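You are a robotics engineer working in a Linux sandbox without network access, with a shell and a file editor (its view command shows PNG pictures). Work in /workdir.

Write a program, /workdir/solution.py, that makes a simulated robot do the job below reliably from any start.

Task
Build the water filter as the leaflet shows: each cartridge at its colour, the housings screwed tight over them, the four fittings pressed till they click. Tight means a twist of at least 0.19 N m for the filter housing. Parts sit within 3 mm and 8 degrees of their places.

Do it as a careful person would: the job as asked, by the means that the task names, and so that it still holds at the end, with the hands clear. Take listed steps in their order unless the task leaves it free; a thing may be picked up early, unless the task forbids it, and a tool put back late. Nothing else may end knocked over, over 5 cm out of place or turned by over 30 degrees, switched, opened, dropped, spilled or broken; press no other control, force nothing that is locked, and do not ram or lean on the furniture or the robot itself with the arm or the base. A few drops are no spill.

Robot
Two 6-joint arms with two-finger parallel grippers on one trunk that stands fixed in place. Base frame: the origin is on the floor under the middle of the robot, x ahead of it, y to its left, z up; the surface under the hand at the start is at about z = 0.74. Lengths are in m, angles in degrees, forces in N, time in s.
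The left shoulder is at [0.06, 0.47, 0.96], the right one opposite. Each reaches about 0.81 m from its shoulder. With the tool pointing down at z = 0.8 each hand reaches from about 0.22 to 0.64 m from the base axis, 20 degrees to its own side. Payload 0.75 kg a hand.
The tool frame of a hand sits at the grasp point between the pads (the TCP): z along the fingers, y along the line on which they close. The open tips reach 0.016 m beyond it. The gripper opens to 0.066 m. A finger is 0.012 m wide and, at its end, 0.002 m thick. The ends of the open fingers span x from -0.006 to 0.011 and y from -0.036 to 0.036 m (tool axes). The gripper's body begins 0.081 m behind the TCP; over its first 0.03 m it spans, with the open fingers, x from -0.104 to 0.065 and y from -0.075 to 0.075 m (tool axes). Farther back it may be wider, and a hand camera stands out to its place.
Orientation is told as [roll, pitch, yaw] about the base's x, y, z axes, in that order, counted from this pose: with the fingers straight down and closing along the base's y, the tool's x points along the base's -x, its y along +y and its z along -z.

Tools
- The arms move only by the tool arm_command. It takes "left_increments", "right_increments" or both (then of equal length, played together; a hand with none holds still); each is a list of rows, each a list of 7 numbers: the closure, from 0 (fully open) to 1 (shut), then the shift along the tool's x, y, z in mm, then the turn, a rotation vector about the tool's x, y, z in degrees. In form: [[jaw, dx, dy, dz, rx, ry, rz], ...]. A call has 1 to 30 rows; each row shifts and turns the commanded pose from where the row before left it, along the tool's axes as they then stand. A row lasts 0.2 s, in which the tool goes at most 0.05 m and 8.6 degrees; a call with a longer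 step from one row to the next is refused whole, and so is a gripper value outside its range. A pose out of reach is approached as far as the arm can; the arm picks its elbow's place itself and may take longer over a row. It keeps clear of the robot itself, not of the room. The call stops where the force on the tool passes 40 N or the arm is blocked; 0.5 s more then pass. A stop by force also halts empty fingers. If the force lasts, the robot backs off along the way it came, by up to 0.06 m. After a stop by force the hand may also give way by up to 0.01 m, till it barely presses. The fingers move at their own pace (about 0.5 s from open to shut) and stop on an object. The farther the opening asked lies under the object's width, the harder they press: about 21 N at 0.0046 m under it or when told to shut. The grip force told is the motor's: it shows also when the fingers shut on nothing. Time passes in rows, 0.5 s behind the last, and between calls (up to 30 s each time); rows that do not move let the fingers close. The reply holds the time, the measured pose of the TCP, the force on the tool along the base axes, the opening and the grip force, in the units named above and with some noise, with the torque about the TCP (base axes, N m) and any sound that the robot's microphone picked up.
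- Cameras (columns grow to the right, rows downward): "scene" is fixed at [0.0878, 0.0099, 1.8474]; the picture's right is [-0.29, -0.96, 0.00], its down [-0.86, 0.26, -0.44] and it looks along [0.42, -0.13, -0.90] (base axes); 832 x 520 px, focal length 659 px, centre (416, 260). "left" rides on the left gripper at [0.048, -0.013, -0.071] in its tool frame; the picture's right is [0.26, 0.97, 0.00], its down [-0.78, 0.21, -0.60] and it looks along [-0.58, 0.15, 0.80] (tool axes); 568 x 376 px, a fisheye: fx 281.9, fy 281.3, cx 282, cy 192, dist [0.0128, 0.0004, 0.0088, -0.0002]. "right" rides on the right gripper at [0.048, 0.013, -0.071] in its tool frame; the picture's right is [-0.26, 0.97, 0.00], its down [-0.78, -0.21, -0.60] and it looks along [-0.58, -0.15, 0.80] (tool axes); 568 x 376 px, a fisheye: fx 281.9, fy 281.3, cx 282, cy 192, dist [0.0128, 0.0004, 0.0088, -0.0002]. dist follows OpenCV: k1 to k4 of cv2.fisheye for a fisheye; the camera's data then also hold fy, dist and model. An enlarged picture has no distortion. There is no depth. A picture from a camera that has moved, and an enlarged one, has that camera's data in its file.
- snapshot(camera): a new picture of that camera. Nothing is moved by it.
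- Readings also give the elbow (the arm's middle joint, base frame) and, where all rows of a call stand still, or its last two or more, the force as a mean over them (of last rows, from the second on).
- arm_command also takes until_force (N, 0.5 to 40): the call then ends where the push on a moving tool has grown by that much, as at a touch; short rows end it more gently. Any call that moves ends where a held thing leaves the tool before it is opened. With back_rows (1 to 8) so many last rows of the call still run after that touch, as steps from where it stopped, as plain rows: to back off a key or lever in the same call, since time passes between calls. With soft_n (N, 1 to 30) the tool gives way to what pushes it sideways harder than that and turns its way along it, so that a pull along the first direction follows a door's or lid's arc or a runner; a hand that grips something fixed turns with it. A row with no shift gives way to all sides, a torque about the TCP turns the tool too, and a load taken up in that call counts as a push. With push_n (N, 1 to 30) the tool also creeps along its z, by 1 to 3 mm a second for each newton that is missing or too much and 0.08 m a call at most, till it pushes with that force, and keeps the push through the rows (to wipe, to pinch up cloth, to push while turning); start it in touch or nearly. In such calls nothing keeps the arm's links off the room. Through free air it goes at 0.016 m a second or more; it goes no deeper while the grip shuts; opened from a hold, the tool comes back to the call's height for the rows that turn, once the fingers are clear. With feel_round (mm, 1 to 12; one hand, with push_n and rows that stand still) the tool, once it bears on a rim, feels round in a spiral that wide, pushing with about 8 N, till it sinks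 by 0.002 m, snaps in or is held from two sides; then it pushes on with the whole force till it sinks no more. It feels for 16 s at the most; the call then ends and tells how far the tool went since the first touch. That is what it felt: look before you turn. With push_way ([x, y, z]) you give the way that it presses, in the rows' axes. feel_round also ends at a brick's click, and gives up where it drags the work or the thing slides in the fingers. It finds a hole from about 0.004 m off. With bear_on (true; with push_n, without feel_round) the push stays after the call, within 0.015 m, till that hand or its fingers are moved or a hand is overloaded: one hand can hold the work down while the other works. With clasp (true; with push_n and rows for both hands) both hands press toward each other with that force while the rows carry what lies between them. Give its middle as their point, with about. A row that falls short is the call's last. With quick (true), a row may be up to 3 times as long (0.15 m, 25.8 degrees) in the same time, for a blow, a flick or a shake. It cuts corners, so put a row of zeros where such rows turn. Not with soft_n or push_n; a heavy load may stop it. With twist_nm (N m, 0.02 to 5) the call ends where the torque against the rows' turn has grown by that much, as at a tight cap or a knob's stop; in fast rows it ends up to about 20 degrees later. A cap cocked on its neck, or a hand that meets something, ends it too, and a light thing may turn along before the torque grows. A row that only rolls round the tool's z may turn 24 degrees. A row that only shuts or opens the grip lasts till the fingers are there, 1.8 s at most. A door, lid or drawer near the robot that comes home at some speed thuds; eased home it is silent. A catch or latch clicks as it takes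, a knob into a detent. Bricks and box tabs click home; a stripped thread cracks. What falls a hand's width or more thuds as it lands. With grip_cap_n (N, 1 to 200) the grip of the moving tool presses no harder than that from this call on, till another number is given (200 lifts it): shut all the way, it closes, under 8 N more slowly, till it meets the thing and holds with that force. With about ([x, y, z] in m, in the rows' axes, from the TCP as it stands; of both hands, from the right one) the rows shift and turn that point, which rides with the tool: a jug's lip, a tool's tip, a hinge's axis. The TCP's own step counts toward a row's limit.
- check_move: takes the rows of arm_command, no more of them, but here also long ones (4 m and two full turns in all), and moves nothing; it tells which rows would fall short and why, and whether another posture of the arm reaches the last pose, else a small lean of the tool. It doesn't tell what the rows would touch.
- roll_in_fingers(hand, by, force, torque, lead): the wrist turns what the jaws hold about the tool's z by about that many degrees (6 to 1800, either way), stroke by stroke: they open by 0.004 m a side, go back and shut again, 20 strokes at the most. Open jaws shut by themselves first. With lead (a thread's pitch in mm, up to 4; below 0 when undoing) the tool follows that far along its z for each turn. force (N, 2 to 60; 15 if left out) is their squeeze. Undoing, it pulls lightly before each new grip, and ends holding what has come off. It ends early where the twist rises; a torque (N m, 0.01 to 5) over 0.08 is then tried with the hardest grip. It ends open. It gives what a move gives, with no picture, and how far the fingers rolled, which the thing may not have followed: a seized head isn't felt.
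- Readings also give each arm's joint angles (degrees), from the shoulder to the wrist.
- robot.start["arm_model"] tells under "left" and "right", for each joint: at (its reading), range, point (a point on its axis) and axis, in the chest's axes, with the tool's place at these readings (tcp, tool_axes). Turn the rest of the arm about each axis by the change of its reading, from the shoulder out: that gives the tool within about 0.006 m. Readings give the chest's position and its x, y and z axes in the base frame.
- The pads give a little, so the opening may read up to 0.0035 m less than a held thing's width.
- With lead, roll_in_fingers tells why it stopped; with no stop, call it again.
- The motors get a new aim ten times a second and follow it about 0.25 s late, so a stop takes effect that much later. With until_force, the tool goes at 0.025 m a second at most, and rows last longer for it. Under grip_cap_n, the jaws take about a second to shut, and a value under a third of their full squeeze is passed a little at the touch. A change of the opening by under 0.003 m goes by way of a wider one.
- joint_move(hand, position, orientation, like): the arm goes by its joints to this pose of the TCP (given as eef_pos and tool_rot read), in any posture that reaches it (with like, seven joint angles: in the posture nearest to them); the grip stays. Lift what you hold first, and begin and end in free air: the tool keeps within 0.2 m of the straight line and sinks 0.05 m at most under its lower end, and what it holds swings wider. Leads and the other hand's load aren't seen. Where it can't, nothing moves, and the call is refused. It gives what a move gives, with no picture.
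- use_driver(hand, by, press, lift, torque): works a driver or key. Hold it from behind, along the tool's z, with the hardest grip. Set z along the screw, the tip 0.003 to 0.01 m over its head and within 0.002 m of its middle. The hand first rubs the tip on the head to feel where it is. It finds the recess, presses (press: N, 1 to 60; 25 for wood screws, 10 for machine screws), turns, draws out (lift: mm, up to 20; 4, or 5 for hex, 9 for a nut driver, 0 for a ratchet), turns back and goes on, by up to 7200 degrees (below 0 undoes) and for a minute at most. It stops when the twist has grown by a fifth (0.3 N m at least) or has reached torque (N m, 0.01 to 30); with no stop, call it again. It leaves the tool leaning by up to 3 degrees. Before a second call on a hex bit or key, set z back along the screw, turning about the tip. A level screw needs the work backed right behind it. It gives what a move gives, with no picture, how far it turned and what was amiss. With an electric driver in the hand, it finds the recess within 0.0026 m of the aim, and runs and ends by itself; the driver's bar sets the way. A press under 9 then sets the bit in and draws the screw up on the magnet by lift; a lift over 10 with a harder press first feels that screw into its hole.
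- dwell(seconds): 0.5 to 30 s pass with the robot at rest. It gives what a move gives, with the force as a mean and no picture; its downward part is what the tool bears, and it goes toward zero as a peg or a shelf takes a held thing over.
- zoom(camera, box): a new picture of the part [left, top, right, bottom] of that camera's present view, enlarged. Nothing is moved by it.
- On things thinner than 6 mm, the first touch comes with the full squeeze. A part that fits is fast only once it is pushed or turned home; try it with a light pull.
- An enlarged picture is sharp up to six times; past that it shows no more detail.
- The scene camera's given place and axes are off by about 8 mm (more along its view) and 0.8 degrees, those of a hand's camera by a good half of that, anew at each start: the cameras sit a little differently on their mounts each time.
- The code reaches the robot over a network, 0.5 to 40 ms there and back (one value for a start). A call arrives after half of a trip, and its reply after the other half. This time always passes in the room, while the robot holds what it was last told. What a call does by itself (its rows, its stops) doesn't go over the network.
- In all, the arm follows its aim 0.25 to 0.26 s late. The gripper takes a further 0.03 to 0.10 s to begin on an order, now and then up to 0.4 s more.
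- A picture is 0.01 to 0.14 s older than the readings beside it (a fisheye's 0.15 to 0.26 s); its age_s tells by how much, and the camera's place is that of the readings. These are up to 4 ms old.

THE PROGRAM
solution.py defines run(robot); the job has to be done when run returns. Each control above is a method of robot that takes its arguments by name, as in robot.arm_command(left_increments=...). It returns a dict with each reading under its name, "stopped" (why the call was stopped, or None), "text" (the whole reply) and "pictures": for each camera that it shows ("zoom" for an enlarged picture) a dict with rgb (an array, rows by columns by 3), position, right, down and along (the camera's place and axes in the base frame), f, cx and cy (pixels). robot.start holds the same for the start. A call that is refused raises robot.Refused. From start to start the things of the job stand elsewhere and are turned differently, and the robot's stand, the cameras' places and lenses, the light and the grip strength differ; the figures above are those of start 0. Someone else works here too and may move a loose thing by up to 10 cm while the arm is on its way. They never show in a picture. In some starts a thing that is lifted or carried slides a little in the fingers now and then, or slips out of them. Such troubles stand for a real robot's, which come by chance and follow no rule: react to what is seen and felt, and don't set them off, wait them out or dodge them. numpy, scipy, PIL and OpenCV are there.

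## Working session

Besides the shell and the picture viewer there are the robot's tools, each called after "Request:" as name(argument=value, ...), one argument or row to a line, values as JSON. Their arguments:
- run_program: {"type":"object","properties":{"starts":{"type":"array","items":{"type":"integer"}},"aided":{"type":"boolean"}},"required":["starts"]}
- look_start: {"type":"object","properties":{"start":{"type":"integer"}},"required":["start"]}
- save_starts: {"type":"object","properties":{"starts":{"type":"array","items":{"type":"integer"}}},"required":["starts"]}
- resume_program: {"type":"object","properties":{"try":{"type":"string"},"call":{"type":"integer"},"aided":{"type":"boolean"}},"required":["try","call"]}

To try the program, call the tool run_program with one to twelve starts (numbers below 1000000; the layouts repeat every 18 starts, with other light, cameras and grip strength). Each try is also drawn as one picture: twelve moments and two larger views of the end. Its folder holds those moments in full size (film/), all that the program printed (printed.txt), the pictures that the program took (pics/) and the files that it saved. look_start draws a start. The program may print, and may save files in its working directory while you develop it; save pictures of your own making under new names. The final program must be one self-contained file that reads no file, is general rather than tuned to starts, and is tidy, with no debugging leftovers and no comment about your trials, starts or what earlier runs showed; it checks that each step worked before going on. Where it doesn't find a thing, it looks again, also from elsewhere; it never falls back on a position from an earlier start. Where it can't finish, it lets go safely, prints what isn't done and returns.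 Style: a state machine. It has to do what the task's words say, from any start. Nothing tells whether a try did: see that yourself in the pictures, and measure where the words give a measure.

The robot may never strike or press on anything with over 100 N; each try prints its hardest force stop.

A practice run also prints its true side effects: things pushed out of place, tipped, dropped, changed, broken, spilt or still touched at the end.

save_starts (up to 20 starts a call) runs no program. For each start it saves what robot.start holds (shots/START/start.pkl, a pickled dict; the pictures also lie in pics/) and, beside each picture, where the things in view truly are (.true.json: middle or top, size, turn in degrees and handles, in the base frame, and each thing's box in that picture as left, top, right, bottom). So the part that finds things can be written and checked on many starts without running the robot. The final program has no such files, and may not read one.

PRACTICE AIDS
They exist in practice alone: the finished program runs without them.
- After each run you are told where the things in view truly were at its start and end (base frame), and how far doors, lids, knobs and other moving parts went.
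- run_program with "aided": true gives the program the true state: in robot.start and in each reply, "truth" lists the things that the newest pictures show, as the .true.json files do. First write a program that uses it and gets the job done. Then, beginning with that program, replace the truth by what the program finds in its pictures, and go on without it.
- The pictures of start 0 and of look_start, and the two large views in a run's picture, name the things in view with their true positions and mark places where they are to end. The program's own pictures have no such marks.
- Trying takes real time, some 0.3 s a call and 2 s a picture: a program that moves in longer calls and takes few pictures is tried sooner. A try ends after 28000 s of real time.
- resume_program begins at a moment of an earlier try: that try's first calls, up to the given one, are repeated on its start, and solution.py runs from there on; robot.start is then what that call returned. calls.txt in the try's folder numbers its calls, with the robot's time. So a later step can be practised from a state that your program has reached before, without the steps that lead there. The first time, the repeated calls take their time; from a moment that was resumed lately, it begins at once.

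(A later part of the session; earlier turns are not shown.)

```bash
cd /workdir; ls -la . src dev | head -100; wc -l src/*.py
```

```text
.:
total 52
drwxr-xr-x  8 agent agent 4096 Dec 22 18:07 .
drwxr-xr-x 22 root  root  4096 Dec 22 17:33 ..
-rw-r--r--  1 agent agent  225 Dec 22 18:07 build.py
drwxr-xr-x  3 agent agent 4096 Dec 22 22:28 dev
-rw-r--r--  1 agent agent  507 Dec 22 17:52 mont.py
drwxr-xr-x  2 agent agent 4096 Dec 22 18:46 pics
drwxr-xr-x 44 agent agent 4096 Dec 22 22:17 runs
drwxr-xr-x 20 agent agent 4096 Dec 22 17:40 shots
-rw-r--r--  1 agent agent   67 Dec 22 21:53 solution.py
drwxr-xr-x  2 agent agent 4096 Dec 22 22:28 src
drwxr-xr-x  3 agent agent 4096 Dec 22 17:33 start0

dev:
total 28740
drwxr-xr-x 3 agent agent    4096 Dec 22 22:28 .
drwxr-xr-x 8 agent agent    4096 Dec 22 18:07 ..
drwxr-xr-x 2 agent agent    4096 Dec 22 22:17 __pycache__
-rw-r--r-- 1 agent agent     144 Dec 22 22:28 all.sh
-rw-r--r-- 1 agent agent 4111780 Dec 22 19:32 c0.lab
-rw-r--r-- 1 agent agent  281517 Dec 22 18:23 cal.pkl
-rw-r--r-- 1 agent agent 4108284 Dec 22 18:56 cal0.lab
-rw-r--r-- 1 agent agent    1413 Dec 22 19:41 colours.py
-rw-r--r-- 1 agent agent  113779 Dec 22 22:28 core.py
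-rw-r--r-- 1 agent agent    1224 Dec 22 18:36 crops.py
-rw-r--r-- 1 agent agent    1705 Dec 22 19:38 data.py
-rw-r--r-- 1 agent agent    6127 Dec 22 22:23 dbg.py
-rw-r--r-- 1 agent agent    2071 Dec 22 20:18 diag.py
-rw-r--r-- 1 agent agent    4632 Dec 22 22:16 exp1.py
-rw-r--r-- 1 agent agent    2919 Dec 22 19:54 fake.py
-rw-r--r-- 1 agent agent    1419 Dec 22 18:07 fit_base.py
-rw-r--r-- 1 agent agent    1339 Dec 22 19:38 fit_board.py
-rw-r--r-- 1 agent agent    1658 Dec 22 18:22 fit_cal.py
-rw-r--r-- 1 agent agent    3356 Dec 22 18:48 fit_finger.py
-rw-r--r-- 1 agent agent    1679 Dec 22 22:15 fit_fric.py
-rw-r--r-- 1 agent agent    1484 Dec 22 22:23 fit_k.py
-rw-r--r-- 1 agent agent    2793 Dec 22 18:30 fit_kin.py
-rw-r--r-- 1 agent agent    1737 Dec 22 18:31 fit_kin2.py
-rw-r--r-- 1 agent agent    3503 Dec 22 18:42 fit_parts.py
-rw-r--r-- 1 agent agent 4108468 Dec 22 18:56 grip0.lab
-rw-r--r-- 1 agent agent 4111657 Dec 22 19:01 h0.lab
-rw-r--r-- 1 agent agent 4111853 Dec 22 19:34 k1.lab
-rw-r--r-- 1 agent agent 4111401 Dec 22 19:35 k2.lab
-rw-r--r-- 1 agent agent    3350 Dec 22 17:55 kin.py
-rw-r--r-- 1 agent agent    6421 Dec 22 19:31 lab.py
-rw-r--r-- 1 agent agent     100 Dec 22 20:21 log.txt
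-rw-r--r-- 1 agent agent    2772 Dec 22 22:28 plan.py
-rw-r--r-- 1 agent agent 4112093 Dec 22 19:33 s1.lab
-rw-r--r-- 1 agent agent    2355 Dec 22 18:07 shapefit.py
-rw-r--r-- 1 agent agent     220 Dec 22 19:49 t1.py
-rw-r--r-- 1 agent agent     846 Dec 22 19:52 t2.py
-rw-r--r-- 1 agent agent    1203 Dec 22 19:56 t3.py
-rw-r--r-- 1 agent agent    1212 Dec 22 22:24 t4.py
-rw-r--r-- 1 agent agent     513 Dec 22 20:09 top.py
-rw-r--r-- 1 agent agent    6742 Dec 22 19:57 w0.pkl
-rw-r--r-- 1 agent agent    6550 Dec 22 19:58 w1.pkl
-rw-r--r-- 1 agent agent    5283 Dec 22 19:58 w10.pkl
-rw-r--r-- 1 agent agent    6678 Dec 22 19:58 w11.pkl
-rw-r--r-- 1 agent agent    5091 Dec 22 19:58 w14.pkl
-rw-r--r-- 1 agent agent    6742 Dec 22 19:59 w15.pkl
-rw-r--r-- 1 agent agent    6678 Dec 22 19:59 w16.pkl
-rw-r--r-- 1 agent agent    6742 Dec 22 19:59 w17.pkl
-rw-r--r-- 1 agent agent    6742 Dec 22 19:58 w2.pkl
-rw-r--r-- 1 agent agent    6678 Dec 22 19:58 w3.pkl
-rw-r--r-- 1 agent agent    6678 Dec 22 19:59 w4.pkl
-rw-r--r-- 1 agent agent    6550 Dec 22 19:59 w6.pkl
-rw-r--r-- 1 agent agent    6678 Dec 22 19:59 w7.pkl
-rw-r--r-- 1 agent agent    6742 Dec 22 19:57 w8.pkl

src:
total 136
drwxr-xr-x 2 agent agent  4096 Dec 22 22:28 .
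drwxr-xr-x 8 agent agent  4096 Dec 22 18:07 ..
-rw-r--r-- 1 agent agent  3672 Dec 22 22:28 a_geometry.py
-rw-r--r-- 1 agent agent  7070 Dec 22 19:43 b_shape.py
-rw-r--r-- 1 agent agent 14383 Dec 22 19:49 c_vision.py
-rw-r--r-- 1 agent agent  4959 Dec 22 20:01 d_parts.py
-rw-r--r-- 1 agent agent  3650 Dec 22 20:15 e_belief.py
-rw-r--r-- 1 agent agent 13207 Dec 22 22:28 f_arm.py
-rw-r--r-- 1 agent agent 20299 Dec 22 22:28 g_world.py
-rw-r--r-- 1 agent agent 21663 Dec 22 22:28 h_plan.py
-rw-r--r-- 1 agent agent  7823 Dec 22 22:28 h_slide.py
-rw-r--r-- 1 agent agent 12214 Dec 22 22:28 i_skills.py
-rw-r--r-- 1 agent agent  4839 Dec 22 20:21 j_job.py
   134 src/a_geometry.py
   131 src/b_shape.py
   253 src/c_vision.py
   114 src/d_parts.py
    94 src/e_belief.py
   258 src/f_arm.py
   358 src/g_world.py
   411 src/h_plan.py
   140 src/h_slide.py
   271 src/i_skills.py
   125 src/j_job.py
  2289 total
```

```bash
cd /workdir; cat src/a_geometry.py src/b_shape.py src/c_vision.py
```

```text
"""Builds the water filter with two arms, as a state machine over what the cameras show.

Every part has a shape model.  The scene camera finds the parts, the hand cameras measure each
part against the fingers or against the filter base, and a planner picks grasps that are in reach
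and clear of everything else.  Lengths are in metres, angles in radians, poses are 4 x 4 matrices.
"""
import os
import re

os.environ.setdefault("OPENBLAS_NUM_THREADS", "1")

from dataclasses import dataclass

import cv2
import numpy as np
from scipy.sparse.csgraph import dijkstra
from scipy.spatial import ConvexHull
from scipy.spatial.transform import Rotation

cv2.setNumThreads(1)

DEG = np.pi / 180
MM = 1e-3
UP = np.array([0.0, 0.0, 1.0])


# ---------------------------------------------------------------------------------- geometry

def rot_x(a):
    c, s = np.cos(a), np.sin(a)
    return np.array([[1, 0, 0], [0, c, -s], [0, s, c]])


def rot_y(a):
    c, s = np.cos(a), np.sin(a)
    return np.array([[c, 0, s], [0, 1, 0], [-s, 0, c]])


def rot_z(a):
    c, s = np.cos(a), np.sin(a)
    return np.array([[c, -s, 0], [s, c, 0], [0, 0, 1]])


def rot(vector):
    return Rotation.from_rotvec(vector).as_matrix()


def rotvec(matrix):
    return Rotation.from_matrix(matrix).as_rotvec()


def frame(rotation=None, origin=(0, 0, 0)):
    pose = np.eye(4)
    if rotation is not None:
        pose[:3, :3] = rotation
    pose[:3, 3] = origin
    return pose


def shift(vector):
    return frame(None, vector)


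def inverse(pose):
    return frame(pose[:3, :3].T, -pose[:3, :3].T @ pose[:3, 3])


def apply(pose, points):
    return np.asarray(points) @ pose[:3, :3].T + pose[:3, 3]


def norm(vectors):
    return np.sqrt(np.einsum("...k,...k", vectors, vectors))


def unit(vectors):
    return vectors / np.maximum(norm(vectors), 1e-12)[..., None]


def cross(a, b):
    return np.array([a[1] * b[2] - a[2] * b[1], a[2] * b[0] - a[0] * b[2], a[0] * b[1] - a[1] * b[0]])


def circle(axis, count):
    """Directions all round the axis, and the tangents there."""
    angles = np.arange(count)[:, None] * 2 * np.pi / count
    first = unit(cross(axis, (0.3, 0.8, 0.5)))
    second = cross(axis, first)
    return np.cos(angles) * first + np.sin(angles) * second, np.cos(angles) * second - np.sin(angles) * first


def angle_between(a, b):
    return np.arccos(np.clip(unit(a) @ unit(b), -1, 1))


def wrap(angle):
    return (angle + np.pi) % (2 * np.pi) - np.pi


def heading(vector):
    return np.arctan2(vector[1], vector[0])


def turn_onto(a, b):
    """The least rotation that takes direction a to direction b."""
    return rot(unit(cross(a, b)) * angle_between(a, b))


def moved(pose, twist, pivot):
    """The pose, turned by twist[3:] about the pivot and shifted by twist[:3]."""
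    turn = rot(twist[3:])
    return frame(turn, pivot + twist[:3] - turn @ pivot) @ pose


def twist_between(a, b, pivot):
    """The twist about the pivot that takes pose a to pose b."""
    change = b @ inverse(a)
    return np.concatenate([apply(change, pivot) - pivot, rotvec(change[:3, :3])])


def twist_map(origin, point, axes):
    """Turns a twist about the origin, given in these axes, into a twist about the point."""
    return np.block([[axes, np.cross(axes.T, point - origin).T], [np.zeros((3, 3)), axes]])


def blend(a, b, share):
    turn = rotvec(a[:3, :3].T @ b[:3, :3])
    return frame(a[:3, :3] @ rot(turn * share), a[:3, 3] + (b[:3, 3] - a[:3, 3]) * share)


def gap_between(a, b):
    """Distance and angle from one pose to another."""
    cosine = (np.sum(a[:3, :3] * b[:3, :3]) - 1) / 2
    return norm(a[:3, 3] - b[:3, 3]), np.arccos(np.clip(cosine, -1, 1))


# ------------------------------------------------------------------------------ shape models

class Shape:
    """A body of cones and convex hulls, with the edges by which a picture shows it.

    Sizes are given in millimetres.  An edge's tone is +1 where the body is brighter than what
    lies beside it, -1 where it is darker and 0 where that is not known.
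    """

    def __init__(self):
        self.cones, self.opaque, self.hulls, self.rings, self.lines = [], [], [], [], []
        self.points = np.zeros((0, 3))      # spread over the surface

    def lathe(self, profile, origin=(0, 0, 0), axis=UP, tone=0, creases=(), shown=True, clear=False):
        """Adds a body of revolution; profile lists (height, radius) from its foot upward."""
        origin, axis = np.array(origin) * MM, unit(np.array(axis, float))
        profile = np.array([(profile[0][0], 0), *profile, (profile[-1][0], 0)]) * MM
        normals = unit(np.diff(profile, axis=0)[:, ::-1] * [-1, 1])
        for (h0, r0), (h1, r1) in zip(profile, profile[1:]):
            if h1 > h0:
                self.cones.append((origin + axis * h0, axis, h1 - h0, r0, r1, tone if shown else None))
                self.opaque += [] if clear else self.cones[-1:]
                for share in np.linspace(0, 1, int((h1 - h0) / 0.02) + 2):
                    rim = circle(axis, 12 if r0 > 0.008 else 6)[0] * (r0 + (r1 - r0) * share)
                    self.points = np.vstack([self.points, origin + axis * (h0 + (h1 - h0) * share) + rim])
        for i, (height, radius) in enumerate(profile[1:-1]):
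            below, above = normals[i], normals[i + 1]
            convex = below[0] * above[1] - below[1] * above[0] < 0
            if shown and (convex or i in creases):
                self.rings.append((origin + axis * height, axis, radius, tone, (below, above), i in creases))
        return self

    def ring(self, centre, radius, tone=0, axis=UP):
        self.rings.append((np.array(centre) * MM, np.array(axis, float), radius * MM, tone, None, True))
        return self

    def line(self, corners, tone=0):
        """Adds a chain of edges, with the body on their left as seen from outside."""
        corners = np.array(corners) * MM
        self.lines += [(a, b, tone) for a, b in zip(corners, corners[1:])]
        return self

    def hull(self, corners):
        planes = ConvexHull(np.array(corners) * MM).equations
        self.hulls.append(np.unique(planes.round(7), axis=0))
        self.points = np.vstack([self.points, np.array(corners) * MM])
        return self

    def box(self, low, high, tone=None):
        (x0, y0, z0), (x1, y1, z1) = low, high
        self.hull([(x, y, z) for x in (x0, x1) for y in (y0, y1) for z in (z0, z1)])
        if tone is not None:
            self.line([(x0, y0, z1), (x1, y0, z1), (x1, y1, z1), (x0, y1, z1), (x0, y0, z1)], tone)
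        return self

    def edges(self, eye, spacing):
        """Points, tangents and tones of the edges that an eye at this place sees."""
        parts = []
        lines = list(self.lines)
        for foot, axis, length, r0, r1, tone in self.cones:
            to_eye = eye - foot
            across = to_eye - axis * (to_eye @ axis)
            cosine = (r0 + (r1 - r0) / length * (to_eye @ axis)) / max(norm(across), 1e-9)
            if tone is not None and abs(cosine) < 1:
                across = unit(across)
                for side in (1, -1):
                    out = across * cosine + cross(axis, across) * side * np.sqrt(1 - cosine ** 2)
                    ends = (foot + out * r0, foot + axis * length + out * r1)
                    lines.append((*ends[::side], tone))
        for a, b, tone in lines:
            count = int(norm(b - a) / spacing + 0.5)
            shares = (np.arange(count)[:, None] + 0.5) / max(count, 1)
            parts.append((a + (b - a) * shares, np.tile(unit(b - a), (count, 1)), np.full(count, tone)))
        for centre, axis, radius, tone, faces, crease in self.rings:
            count = max(8, int(2 * np.pi * radius / spacing))
            out, tangents = circle(axis, count)
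            points = centre + out * radius
            tones, keep = np.full(count, tone), np.ones(count, bool)
            if faces is not None:
                below, above = (np.sum((n[0] * axis + n[1] * out) * (eye - points), 1) > 0 for n in faces)
                tangents[below & ~above] *= -1
                tones[below & above] = 0
                keep = (below != above) | (below & above & crease)
            parts.append((points[keep], tangents[keep], tones[keep]))
        points, tangents, tones = (np.concatenate(column) for column in zip(*parts))
        seen = ~self.hides(eye, points + unit(eye - points) * 0.3 * MM, -0.1 * MM)
        return points[seen], tangents[seen], tones[seen]

    def hides(self, eye, points, grow):
        """Which of the points the body, grown by this much, hides from the eye."""
        rays = points - eye
        hidden = np.zeros(len(points), bool)
        for foot, axis, length, r0, r1, _ in self.opaque:
            start, slope = eye - foot, (r1 - r0) / length
            h0, climb = start @ axis, rays @ axis
            climb = np.where(np.abs(climb) < 1e-9, 1e-9, climb)
            pad = max(grow, 0)
            ends = (-pad - h0) / climb, (length + pad - h0) / climb
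            near, far = np.maximum(np.minimum(*ends), 0), np.minimum(np.maximum(*ends), 1)
            radius = r0 + grow + slope * h0
            a = np.sum(rays * rays, 1) - climb ** 2 * (1 + slope ** 2)
            b = rays @ start - climb * (h0 + slope * radius)
            c = start @ start - h0 ** 2 - radius ** 2
            vertex = np.clip(-b / np.where(np.abs(a) < 1e-12, 1e-12, a), near, far)
            least = np.minimum.reduce([(a * t + 2 * b) * t + c for t in (near, far, vertex)])
            hidden |= (near < far) & (least < 0)
        for planes in self.hulls:
            rate = rays @ planes[:, :3].T
            rate = np.where(np.abs(rate) < 1e-12, 1e-12, rate)
            entry = (grow - planes[:, 3] - planes[:, :3] @ eye) / rate
            near = np.where(rate < 0, entry, 0).max(1, initial=0)
            far = np.where(rate > 0, entry, 1).min(1, initial=1)
            hidden |= near < far
        return hidden

    def distance(self, points):
        """About how far each point is from the body; negative inside."""
        least = np.full(points.shape[:-1], np.inf)
        for foot, axis, length, r0, r1, _ in self.cones:
            offset = points - foot
            height = offset @ axis
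            radial = np.sqrt(np.maximum(np.sum(offset * offset, -1) - height ** 2, 0))
            side = radial - r0 - (r1 - r0) * np.clip(height / length, 0, 1)
            end = np.maximum(-height, height - length)
            outside = np.hypot(np.maximum(side, 0), np.maximum(end, 0))
            least = np.minimum(least, outside + np.minimum(np.maximum(side, end), 0))
        for planes in self.hulls:
            least = np.minimum(least, (points @ planes[:, :3].T + planes[:, 3]).max(-1))
        return least


# ------------------------------------------------------------------------------------ vision

class View:
    """A picture without distortion, and the camera that took it."""

    def __init__(self, picture, camera):
        self.rgb, self.camera = picture["rgb"], camera
        self.focal, self.centre = picture["f"], np.array([picture["cx"], picture["cy"]])
        self.size = np.array(self.rgb.shape[1::-1])
        self.smooth = cv2.GaussianBlur(self.rgb.astype(np.float32), (0, 0), 0.7) + 25
        self.blank = cv2.dilate(cv2.erode(np.uint8(self.rgb.max(2) == 0), np.ones((3, 3))), np.ones((13, 13))) > 0
        self.fields, self.sweeps = {}, {}
        self.pose = camera.pose

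    @property
    def eye(self):
        return self.pose[:3, 3]

    def project(self, points):
        local = (points - self.eye) @ self.pose[:3, :3]
        return local[..., :2] / np.maximum(local[..., 2:], 1e-3) * self.focal + self.centre

    def rays(self, pixels):
        flat = (np.asarray(pixels) - self.centre) / self.focal
        return np.concatenate([flat, np.ones_like(flat[..., :1])], -1) @ self.pose[:3, :3].T

    def on_level(self, pixels, height):
        rays = self.rays(pixels)
        return self.eye + rays * ((height - self.eye[2]) / rays[..., 2])[..., None]

    def contains(self, pixels, border=3):
        x, y = np.moveaxis(np.clip(pixels, 0, self.size - 1).astype(int), -1, 0)
        return np.all((pixels >= border) & (pixels < self.size - border), -1) & ~self.blank[y, x]

    def pixel_size(self, point):
        return max((point - self.eye) @ self.pose[:3, 2], 0.03) / self.focal

    def sample(self, image, pixels):
        pixels = pixels.astype(np.float32)
        return cv2.remap(image, pixels[..., 0], pixels[..., 1], cv2.INTER_LINEAR, borderMode=cv2.BORDER_REPLICATE)

    def colours(self, pixels):
        """Brightness, redness and blueness at the pixels, as logarithms against the camera's white."""
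        x, y = np.moveaxis(np.clip(pixels, 0, self.size - 1).astype(int), -1, 0)
        red, green, blue = np.moveaxis(np.log((self.smooth[y, x] - 25) / self.camera.white + 0.05), -1, 0)
        return np.stack([(red + green + blue) / 3, red - green, blue - green], -1)

    def edge_field(self, blur):
        """Thin edges as doubled-angle vectors, spread so that a line scores 1 on itself."""
        if None not in self.fields:
            gx, gy = (cv2.Sobel(self.smooth, cv2.CV_32F, *order, scale=1 / 8) for order in ((1, 0), (0, 1)))
            cos2, sin2 = np.mean(gx * gx - gy * gy, 2), np.mean(2 * gx * gy, 2)
            contrast = np.sqrt(np.mean((gx * gx + gy * gy) / self.smooth ** 2, 2))
            power = np.hypot(cos2, sin2) + 1e-12
            angle = np.arctan2(sin2, cos2) / 2
            x, y = np.meshgrid(*(np.arange(n, dtype=np.float32) for n in self.size))
            ahead, behind = (cv2.remap(power, x + k * np.cos(angle), y + k * np.sin(angle), cv2.INTER_LINEAR) for k in (1, -1))
            weight = np.clip((contrast - 0.008) / 0.022, 0, 1) * (power >= ahead) * (power >= behind)
            self.fields[None] = np.dstack([cos2, sin2]) * (weight / power)[..., None]
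        if blur not in self.fields:
            field = cv2.GaussianBlur(self.fields[None], (0, 0), blur) * np.float32(2.5 * blur)
            self.fields[blur] = field / np.maximum(norm(field), 1)[..., None]
        return self.fields[blur]

    def is_busy(self, points, radius):
        """Whether the picture has edges within this distance of each point."""
        self.edge_field(1.5)
        width = 2 * int(radius / self.pixel_size(np.median(points, axis=0))) + 5
        amount = cv2.blur(norm(self.fields[None]), (width, width)) * width
        x, y = self.project(points).astype(int).T
        return amount[y, x] > 0.9


def camera_pose(picture):
    axes = np.column_stack([picture["right"], picture["down"], picture["along"]])
    return frame(Rotation.from_matrix(axes).as_matrix(), picture["position"])


@dataclass
class Match:
    pose: np.ndarray
    support: float      # share of the visible edge points that lie on an edge of the picture
    count: int          # visible edge points
    strain: float       # how far the pose lies from the guess, in standard deviations
    information: np.ndarray

    @property
    def merit(self):
        return self.support - 0.003 * self.strain ** 2


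def spread(across, height=None, tilt=0.0, yaw=None):
    """Columns that span the uncertainty of a pose, as twists."""
    return np.diag([across, across, across if height is None else height, tilt, tilt, tilt if yaw is None else yaw])


class Fitter:
    """Fits the pose of a rigid group of shapes to the edges of one picture."""

    def __init__(self, view, members, pivot, hiders=(), roughness=0.15 * MM):
        self.view, self.members, self.pivot = view, members, np.asarray(pivot)
        self.hiders, self.roughness = hiders, roughness

    def outline(self, pose, step=5.0, border=3):
        """The edges that the camera sees; with no border, also those outside the picture."""
        view = self.view
        spacing = step * view.pixel_size(apply(pose, self.pivot))
        placed = [(shape, pose @ at) for shape, at in self.members]
        parts = []
        for i, (shape, at) in enumerate(placed):
            points, tangents, tones = shape.edges(apply(inverse(at), view.eye), spacing)
            points, tangents = apply(at, points), tangents @ at[:3, :3].T
            keep = (points - view.eye) @ view.pose[:3, 2] > 0.015
            if border is not None:
                keep &= view.contains(view.project(points), border)
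            for other, where, grow in [(*m, 0.5 * MM) for m in placed[:i] + placed[i + 1:]] + list(self.hiders):
                back = inverse(where)
                keep[keep] = ~other.hides(apply(back, view.eye), apply(back, points[keep]), grow)
            parts.append((points[keep], tangents[keep], tones[keep]))
        return [np.concatenate(column) for column in zip(*parts)]

    def directions(self, points, tangents):
        pixels = self.view.project(points)
        return pixels, unit(self.view.project(points + tangents * 1e-4) - pixels)

    def scores(self, points, tangents, twists, pivot, blur):
        """How well the outline lies on edges of the picture after each of these twists."""
        view = self.view
        turns, to_camera = rot(twists[:, 3:]), view.pose[:3, :3]
        axes = (turns.transpose(0, 2, 1) @ to_camera).astype(np.float32)
        offset = ((pivot + twists[:, :3] - view.eye) @ to_camera).astype(np.float32)
        local = (points - pivot).astype(np.float32) @ axes + offset[:, None]
        flat = local[..., :2] / np.maximum(local[..., 2:], np.float32(0.01))
        along = tangents.astype(np.float32) @ axes
        dx, dy = (along[..., k] - flat[..., k] * along[..., 2] for k in (0, 1))
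        pixels = flat * np.float32(view.focal) + view.centre.astype(np.float32)
        field = cv2.remap(view.edge_field(blur), pixels[..., 0], pixels[..., 1], cv2.INTER_NEAREST)
        return np.mean((field[..., 0] * (dy * dy - dx * dx) - field[..., 1] * 2 * dx * dy) / (dx * dx + dy * dy + 1e-9), 1)

    def slide(self, pose, places, turns, step):
        """The best poses among those with the pivot at these places and turned by these angles."""
        view, pivot, found = self.view, apply(pose, self.pivot), []
        points, tangents, _ = self.outline(pose, 3.0, None)
        chosen = np.linspace(0, len(points) - 1, min(len(points), 72)).astype(int)
        field = view.edge_field(float(np.clip(2 ** np.round(np.log2(0.55 * step / view.pixel_size(pivot))), 1, 16)))
        offsets = (view.project(places) - view.project(pivot)).astype(np.float32)
        for turn in turns:
            pixels, along = self.directions((points[chosen] - pivot) @ rot_z(turn).T + pivot, tangents[chosen] @ rot_z(turn).T)
            weights = np.column_stack([along[:, 1] ** 2 - along[:, 0] ** 2, -2 * along[:, 0] * along[:, 1]]) / len(chosen)
            values = cv2.remap(field, offsets[:, None] + pixels.astype(np.float32), None, cv2.INTER_NEAREST)
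            scores = values.reshape(len(places), -1) @ weights.ravel().astype(np.float32)
            for _ in range(3):
                best = scores.argmax()
                found.append((scores[best], turn, places[best]))
                scores[norm(places - places[best]) < 3 * step] = -1
        found.sort(key=lambda entry: -entry[0])
        return [(score, frame(rot_z(turn), place) @ shift(-pivot) @ pose) for score, turn, place in found[:8]]

    def search(self, guess, doubt, effort, keep):
        """The likeliest poses within the doubt about the guess, by a shrinking random search."""
        points, tangents, _ = self.outline(guess)
        if len(points) < 12:
            return []
        chosen = np.linspace(0, len(points) - 1, min(len(points), 120)).astype(int)
        points, tangents = points[chosen], tangents[chosen]
        pivot = apply(guess, self.pivot)
        random = np.random.default_rng(1)
        steps = random.standard_normal((int(3000 * effort), doubt.shape[1])) * 1.2
        steps[0] = 0
        slopes = (self.slopes(points, self.directions(points, tangents)[1], pivot) @ doubt)
        values, vectors = np.linalg.eigh(slopes.T @ slopes / len(points))
        pixels = np.sqrt(np.maximum(values, 1e-9))
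        blurs = [blur for blur in (12, 6, 3) if blur < pixels.max() * 0.6] + [1.5]
        for blur in blurs:
            for _ in range(2):
                merit = self.scores(points, tangents, steps @ doubt.T, pivot, blur) - 0.004 * np.sum(steps ** 2, 1)
                order = np.argsort(-merit)
                best = self.distinct(steps[order[:400]], vectors * pixels, blur, 24)
                stride = vectors * np.minimum(blur * 0.7 / pixels, 0.7)
                steps = np.vstack([best, np.repeat(best, 36, 0) + random.standard_normal((36 * len(best), len(pixels))) @ stride.T])
        return [moved(guess, doubt @ step, pivot) for step in self.distinct(best, vectors * pixels, 3.0, keep)]

    @staticmethod
    def distinct(steps, metric, apart, count):
        places, kept = steps @ metric, []
        free = np.ones(len(steps), bool)
        while free.any() and len(kept) < count:
            kept.append(np.argmax(free))
            free &= norm(places - places[kept[-1]]) > apart
        return steps[kept]

    def slopes(self, points, along, pivot):
        """Pixels by which each edge point moves across its edge, per unit of twist."""
        view = self.view
        local = (points - view.eye) @ view.pose[:3, :3]
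        across = np.column_stack([-along[:, 1], along[:, 0]])
        rate = np.column_stack([across, -np.sum(across * local[:, :2], 1) / local[:, 2]]) * (view.focal / local[:, 2:])
        rate = rate @ view.pose[:3, :3].T
        return np.hstack([rate, np.cross(points - pivot, rate)])

    def offsets(self, pixels, along, tones, reach):
        """For each edge point, how far across it the picture's edge lies, and how clear it is."""
        across = np.column_stack([-along[:, 1], along[:, 0]])
        steps = np.arange(-reach - 2, reach + 2.1, 0.5)
        grid = pixels[:, None] + across[:, None] * steps[:, None]
        profile = sum(self.view.sample(self.view.smooth, grid + k * along[:, None]) for k in (-1.5, 0, 1.5)) / 3
        rise = (profile[:, 4:] - profile[:, :-4]) / 2
        steep = norm(rise)
        clear = norm(rise / profile[:, 2:-2])[:, 1:-1] / np.sqrt(3)
        fits = (rise[:, 1:-1] @ np.float32([0.25, 0.25, 0.5])) * tones[:, None] <= 0
        left, middle, right = steep[:, :-2], steep[:, 1:-1], steep[:, 2:]
        peak = (middle >= left) & (middle > right) & fits & (clear > 0.01)
        merit = peak * np.minimum(clear, 0.15) ** 0.7 * np.exp(-(steps[3:-3] / (reach + 0.5)) ** 2)
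        best = np.arange(len(pixels)), merit.argmax(1)
        left, middle, right, found = left[best], middle[best], right[best], merit[best] > 0
        offset = steps[3:-3][best[1]] + 0.25 * (left - right) / np.minimum(left - 2 * middle + right, -1e-9)
        return np.where(found, offset, 0), found * np.minimum(clear[best] / 0.035, 1)

    def refine(self, start, guess, doubt, reaches=(5, 3, 2)):
        """Weighs the edges near the outline against the doubt; the outline may swell or shrink a little."""
        pivot = apply(guess, self.pivot)
        step = np.linalg.lstsq(doubt, twist_between(guess, start, pivot), rcond=None)[0]
        pose = moved(guess, doubt @ step, pivot)
        noise = max(0.45, 0.7 * self.roughness / self.view.pixel_size(pivot))
        for reach in reaches:
            points, tangents, tones = self.outline(pose)
            if len(points) < 12:
                return Match(pose, 0.0, len(points), 0.0, np.zeros((6, 6)))
            pixels, along = self.directions(points, tangents)
            reach *= max(1.0, noise / 0.7)
            offset, clear = self.offsets(pixels, along, tones, reach)
            slopes = np.column_stack([self.slopes(points, along, apply(pose, self.pivot)), np.full(len(points), 1.2 * noise)])
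            rates, change = np.hstack([slopes[:, :6] @ doubt, slopes[:, 6:]]), np.zeros(len(step) + 1)
            for width in (2.0, 1.3, 0.9, 0.7):
                miss = (offset - rates @ change) / (width * reach)
                weight = clear * np.maximum(1 - miss ** 2, 0) ** 2 / noise ** 2 * min(1, 16 / len(points))
                normal = rates.T @ (rates * weight[:, None]) + np.eye(len(change))
                change = np.linalg.solve(normal, rates.T @ (weight * offset) - np.append(step, 0))
            step = step + change[:-1]
            pose = moved(guess, doubt @ step, pivot)
        support = np.mean(clear * np.exp(-0.5 * ((offset - rates @ change) / (2 * noise)) ** 2))
        full = slopes.T @ (slopes * weight[:, None])
        information = full[:6, :6] - np.outer(full[6, :6], full[6, :6]) / (full[6, 6] + 1)
        return Match(pose, support, len(points), np.hypot(norm(step), change[-1]), information)

    def fit(self, guess, doubt, effort=1.0, keep=3):
        matches = [self.refine(start, guess, doubt) for start in self.search(guess, doubt, effort, keep)]
        if not matches:
            return Match(guess, 0.0, 0, 0.0, np.zeros((6, 6)))
        best = max(matches, key=lambda match: match.merit)
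        return self.refine(best.pose, guess, doubt, (3, 2))
```

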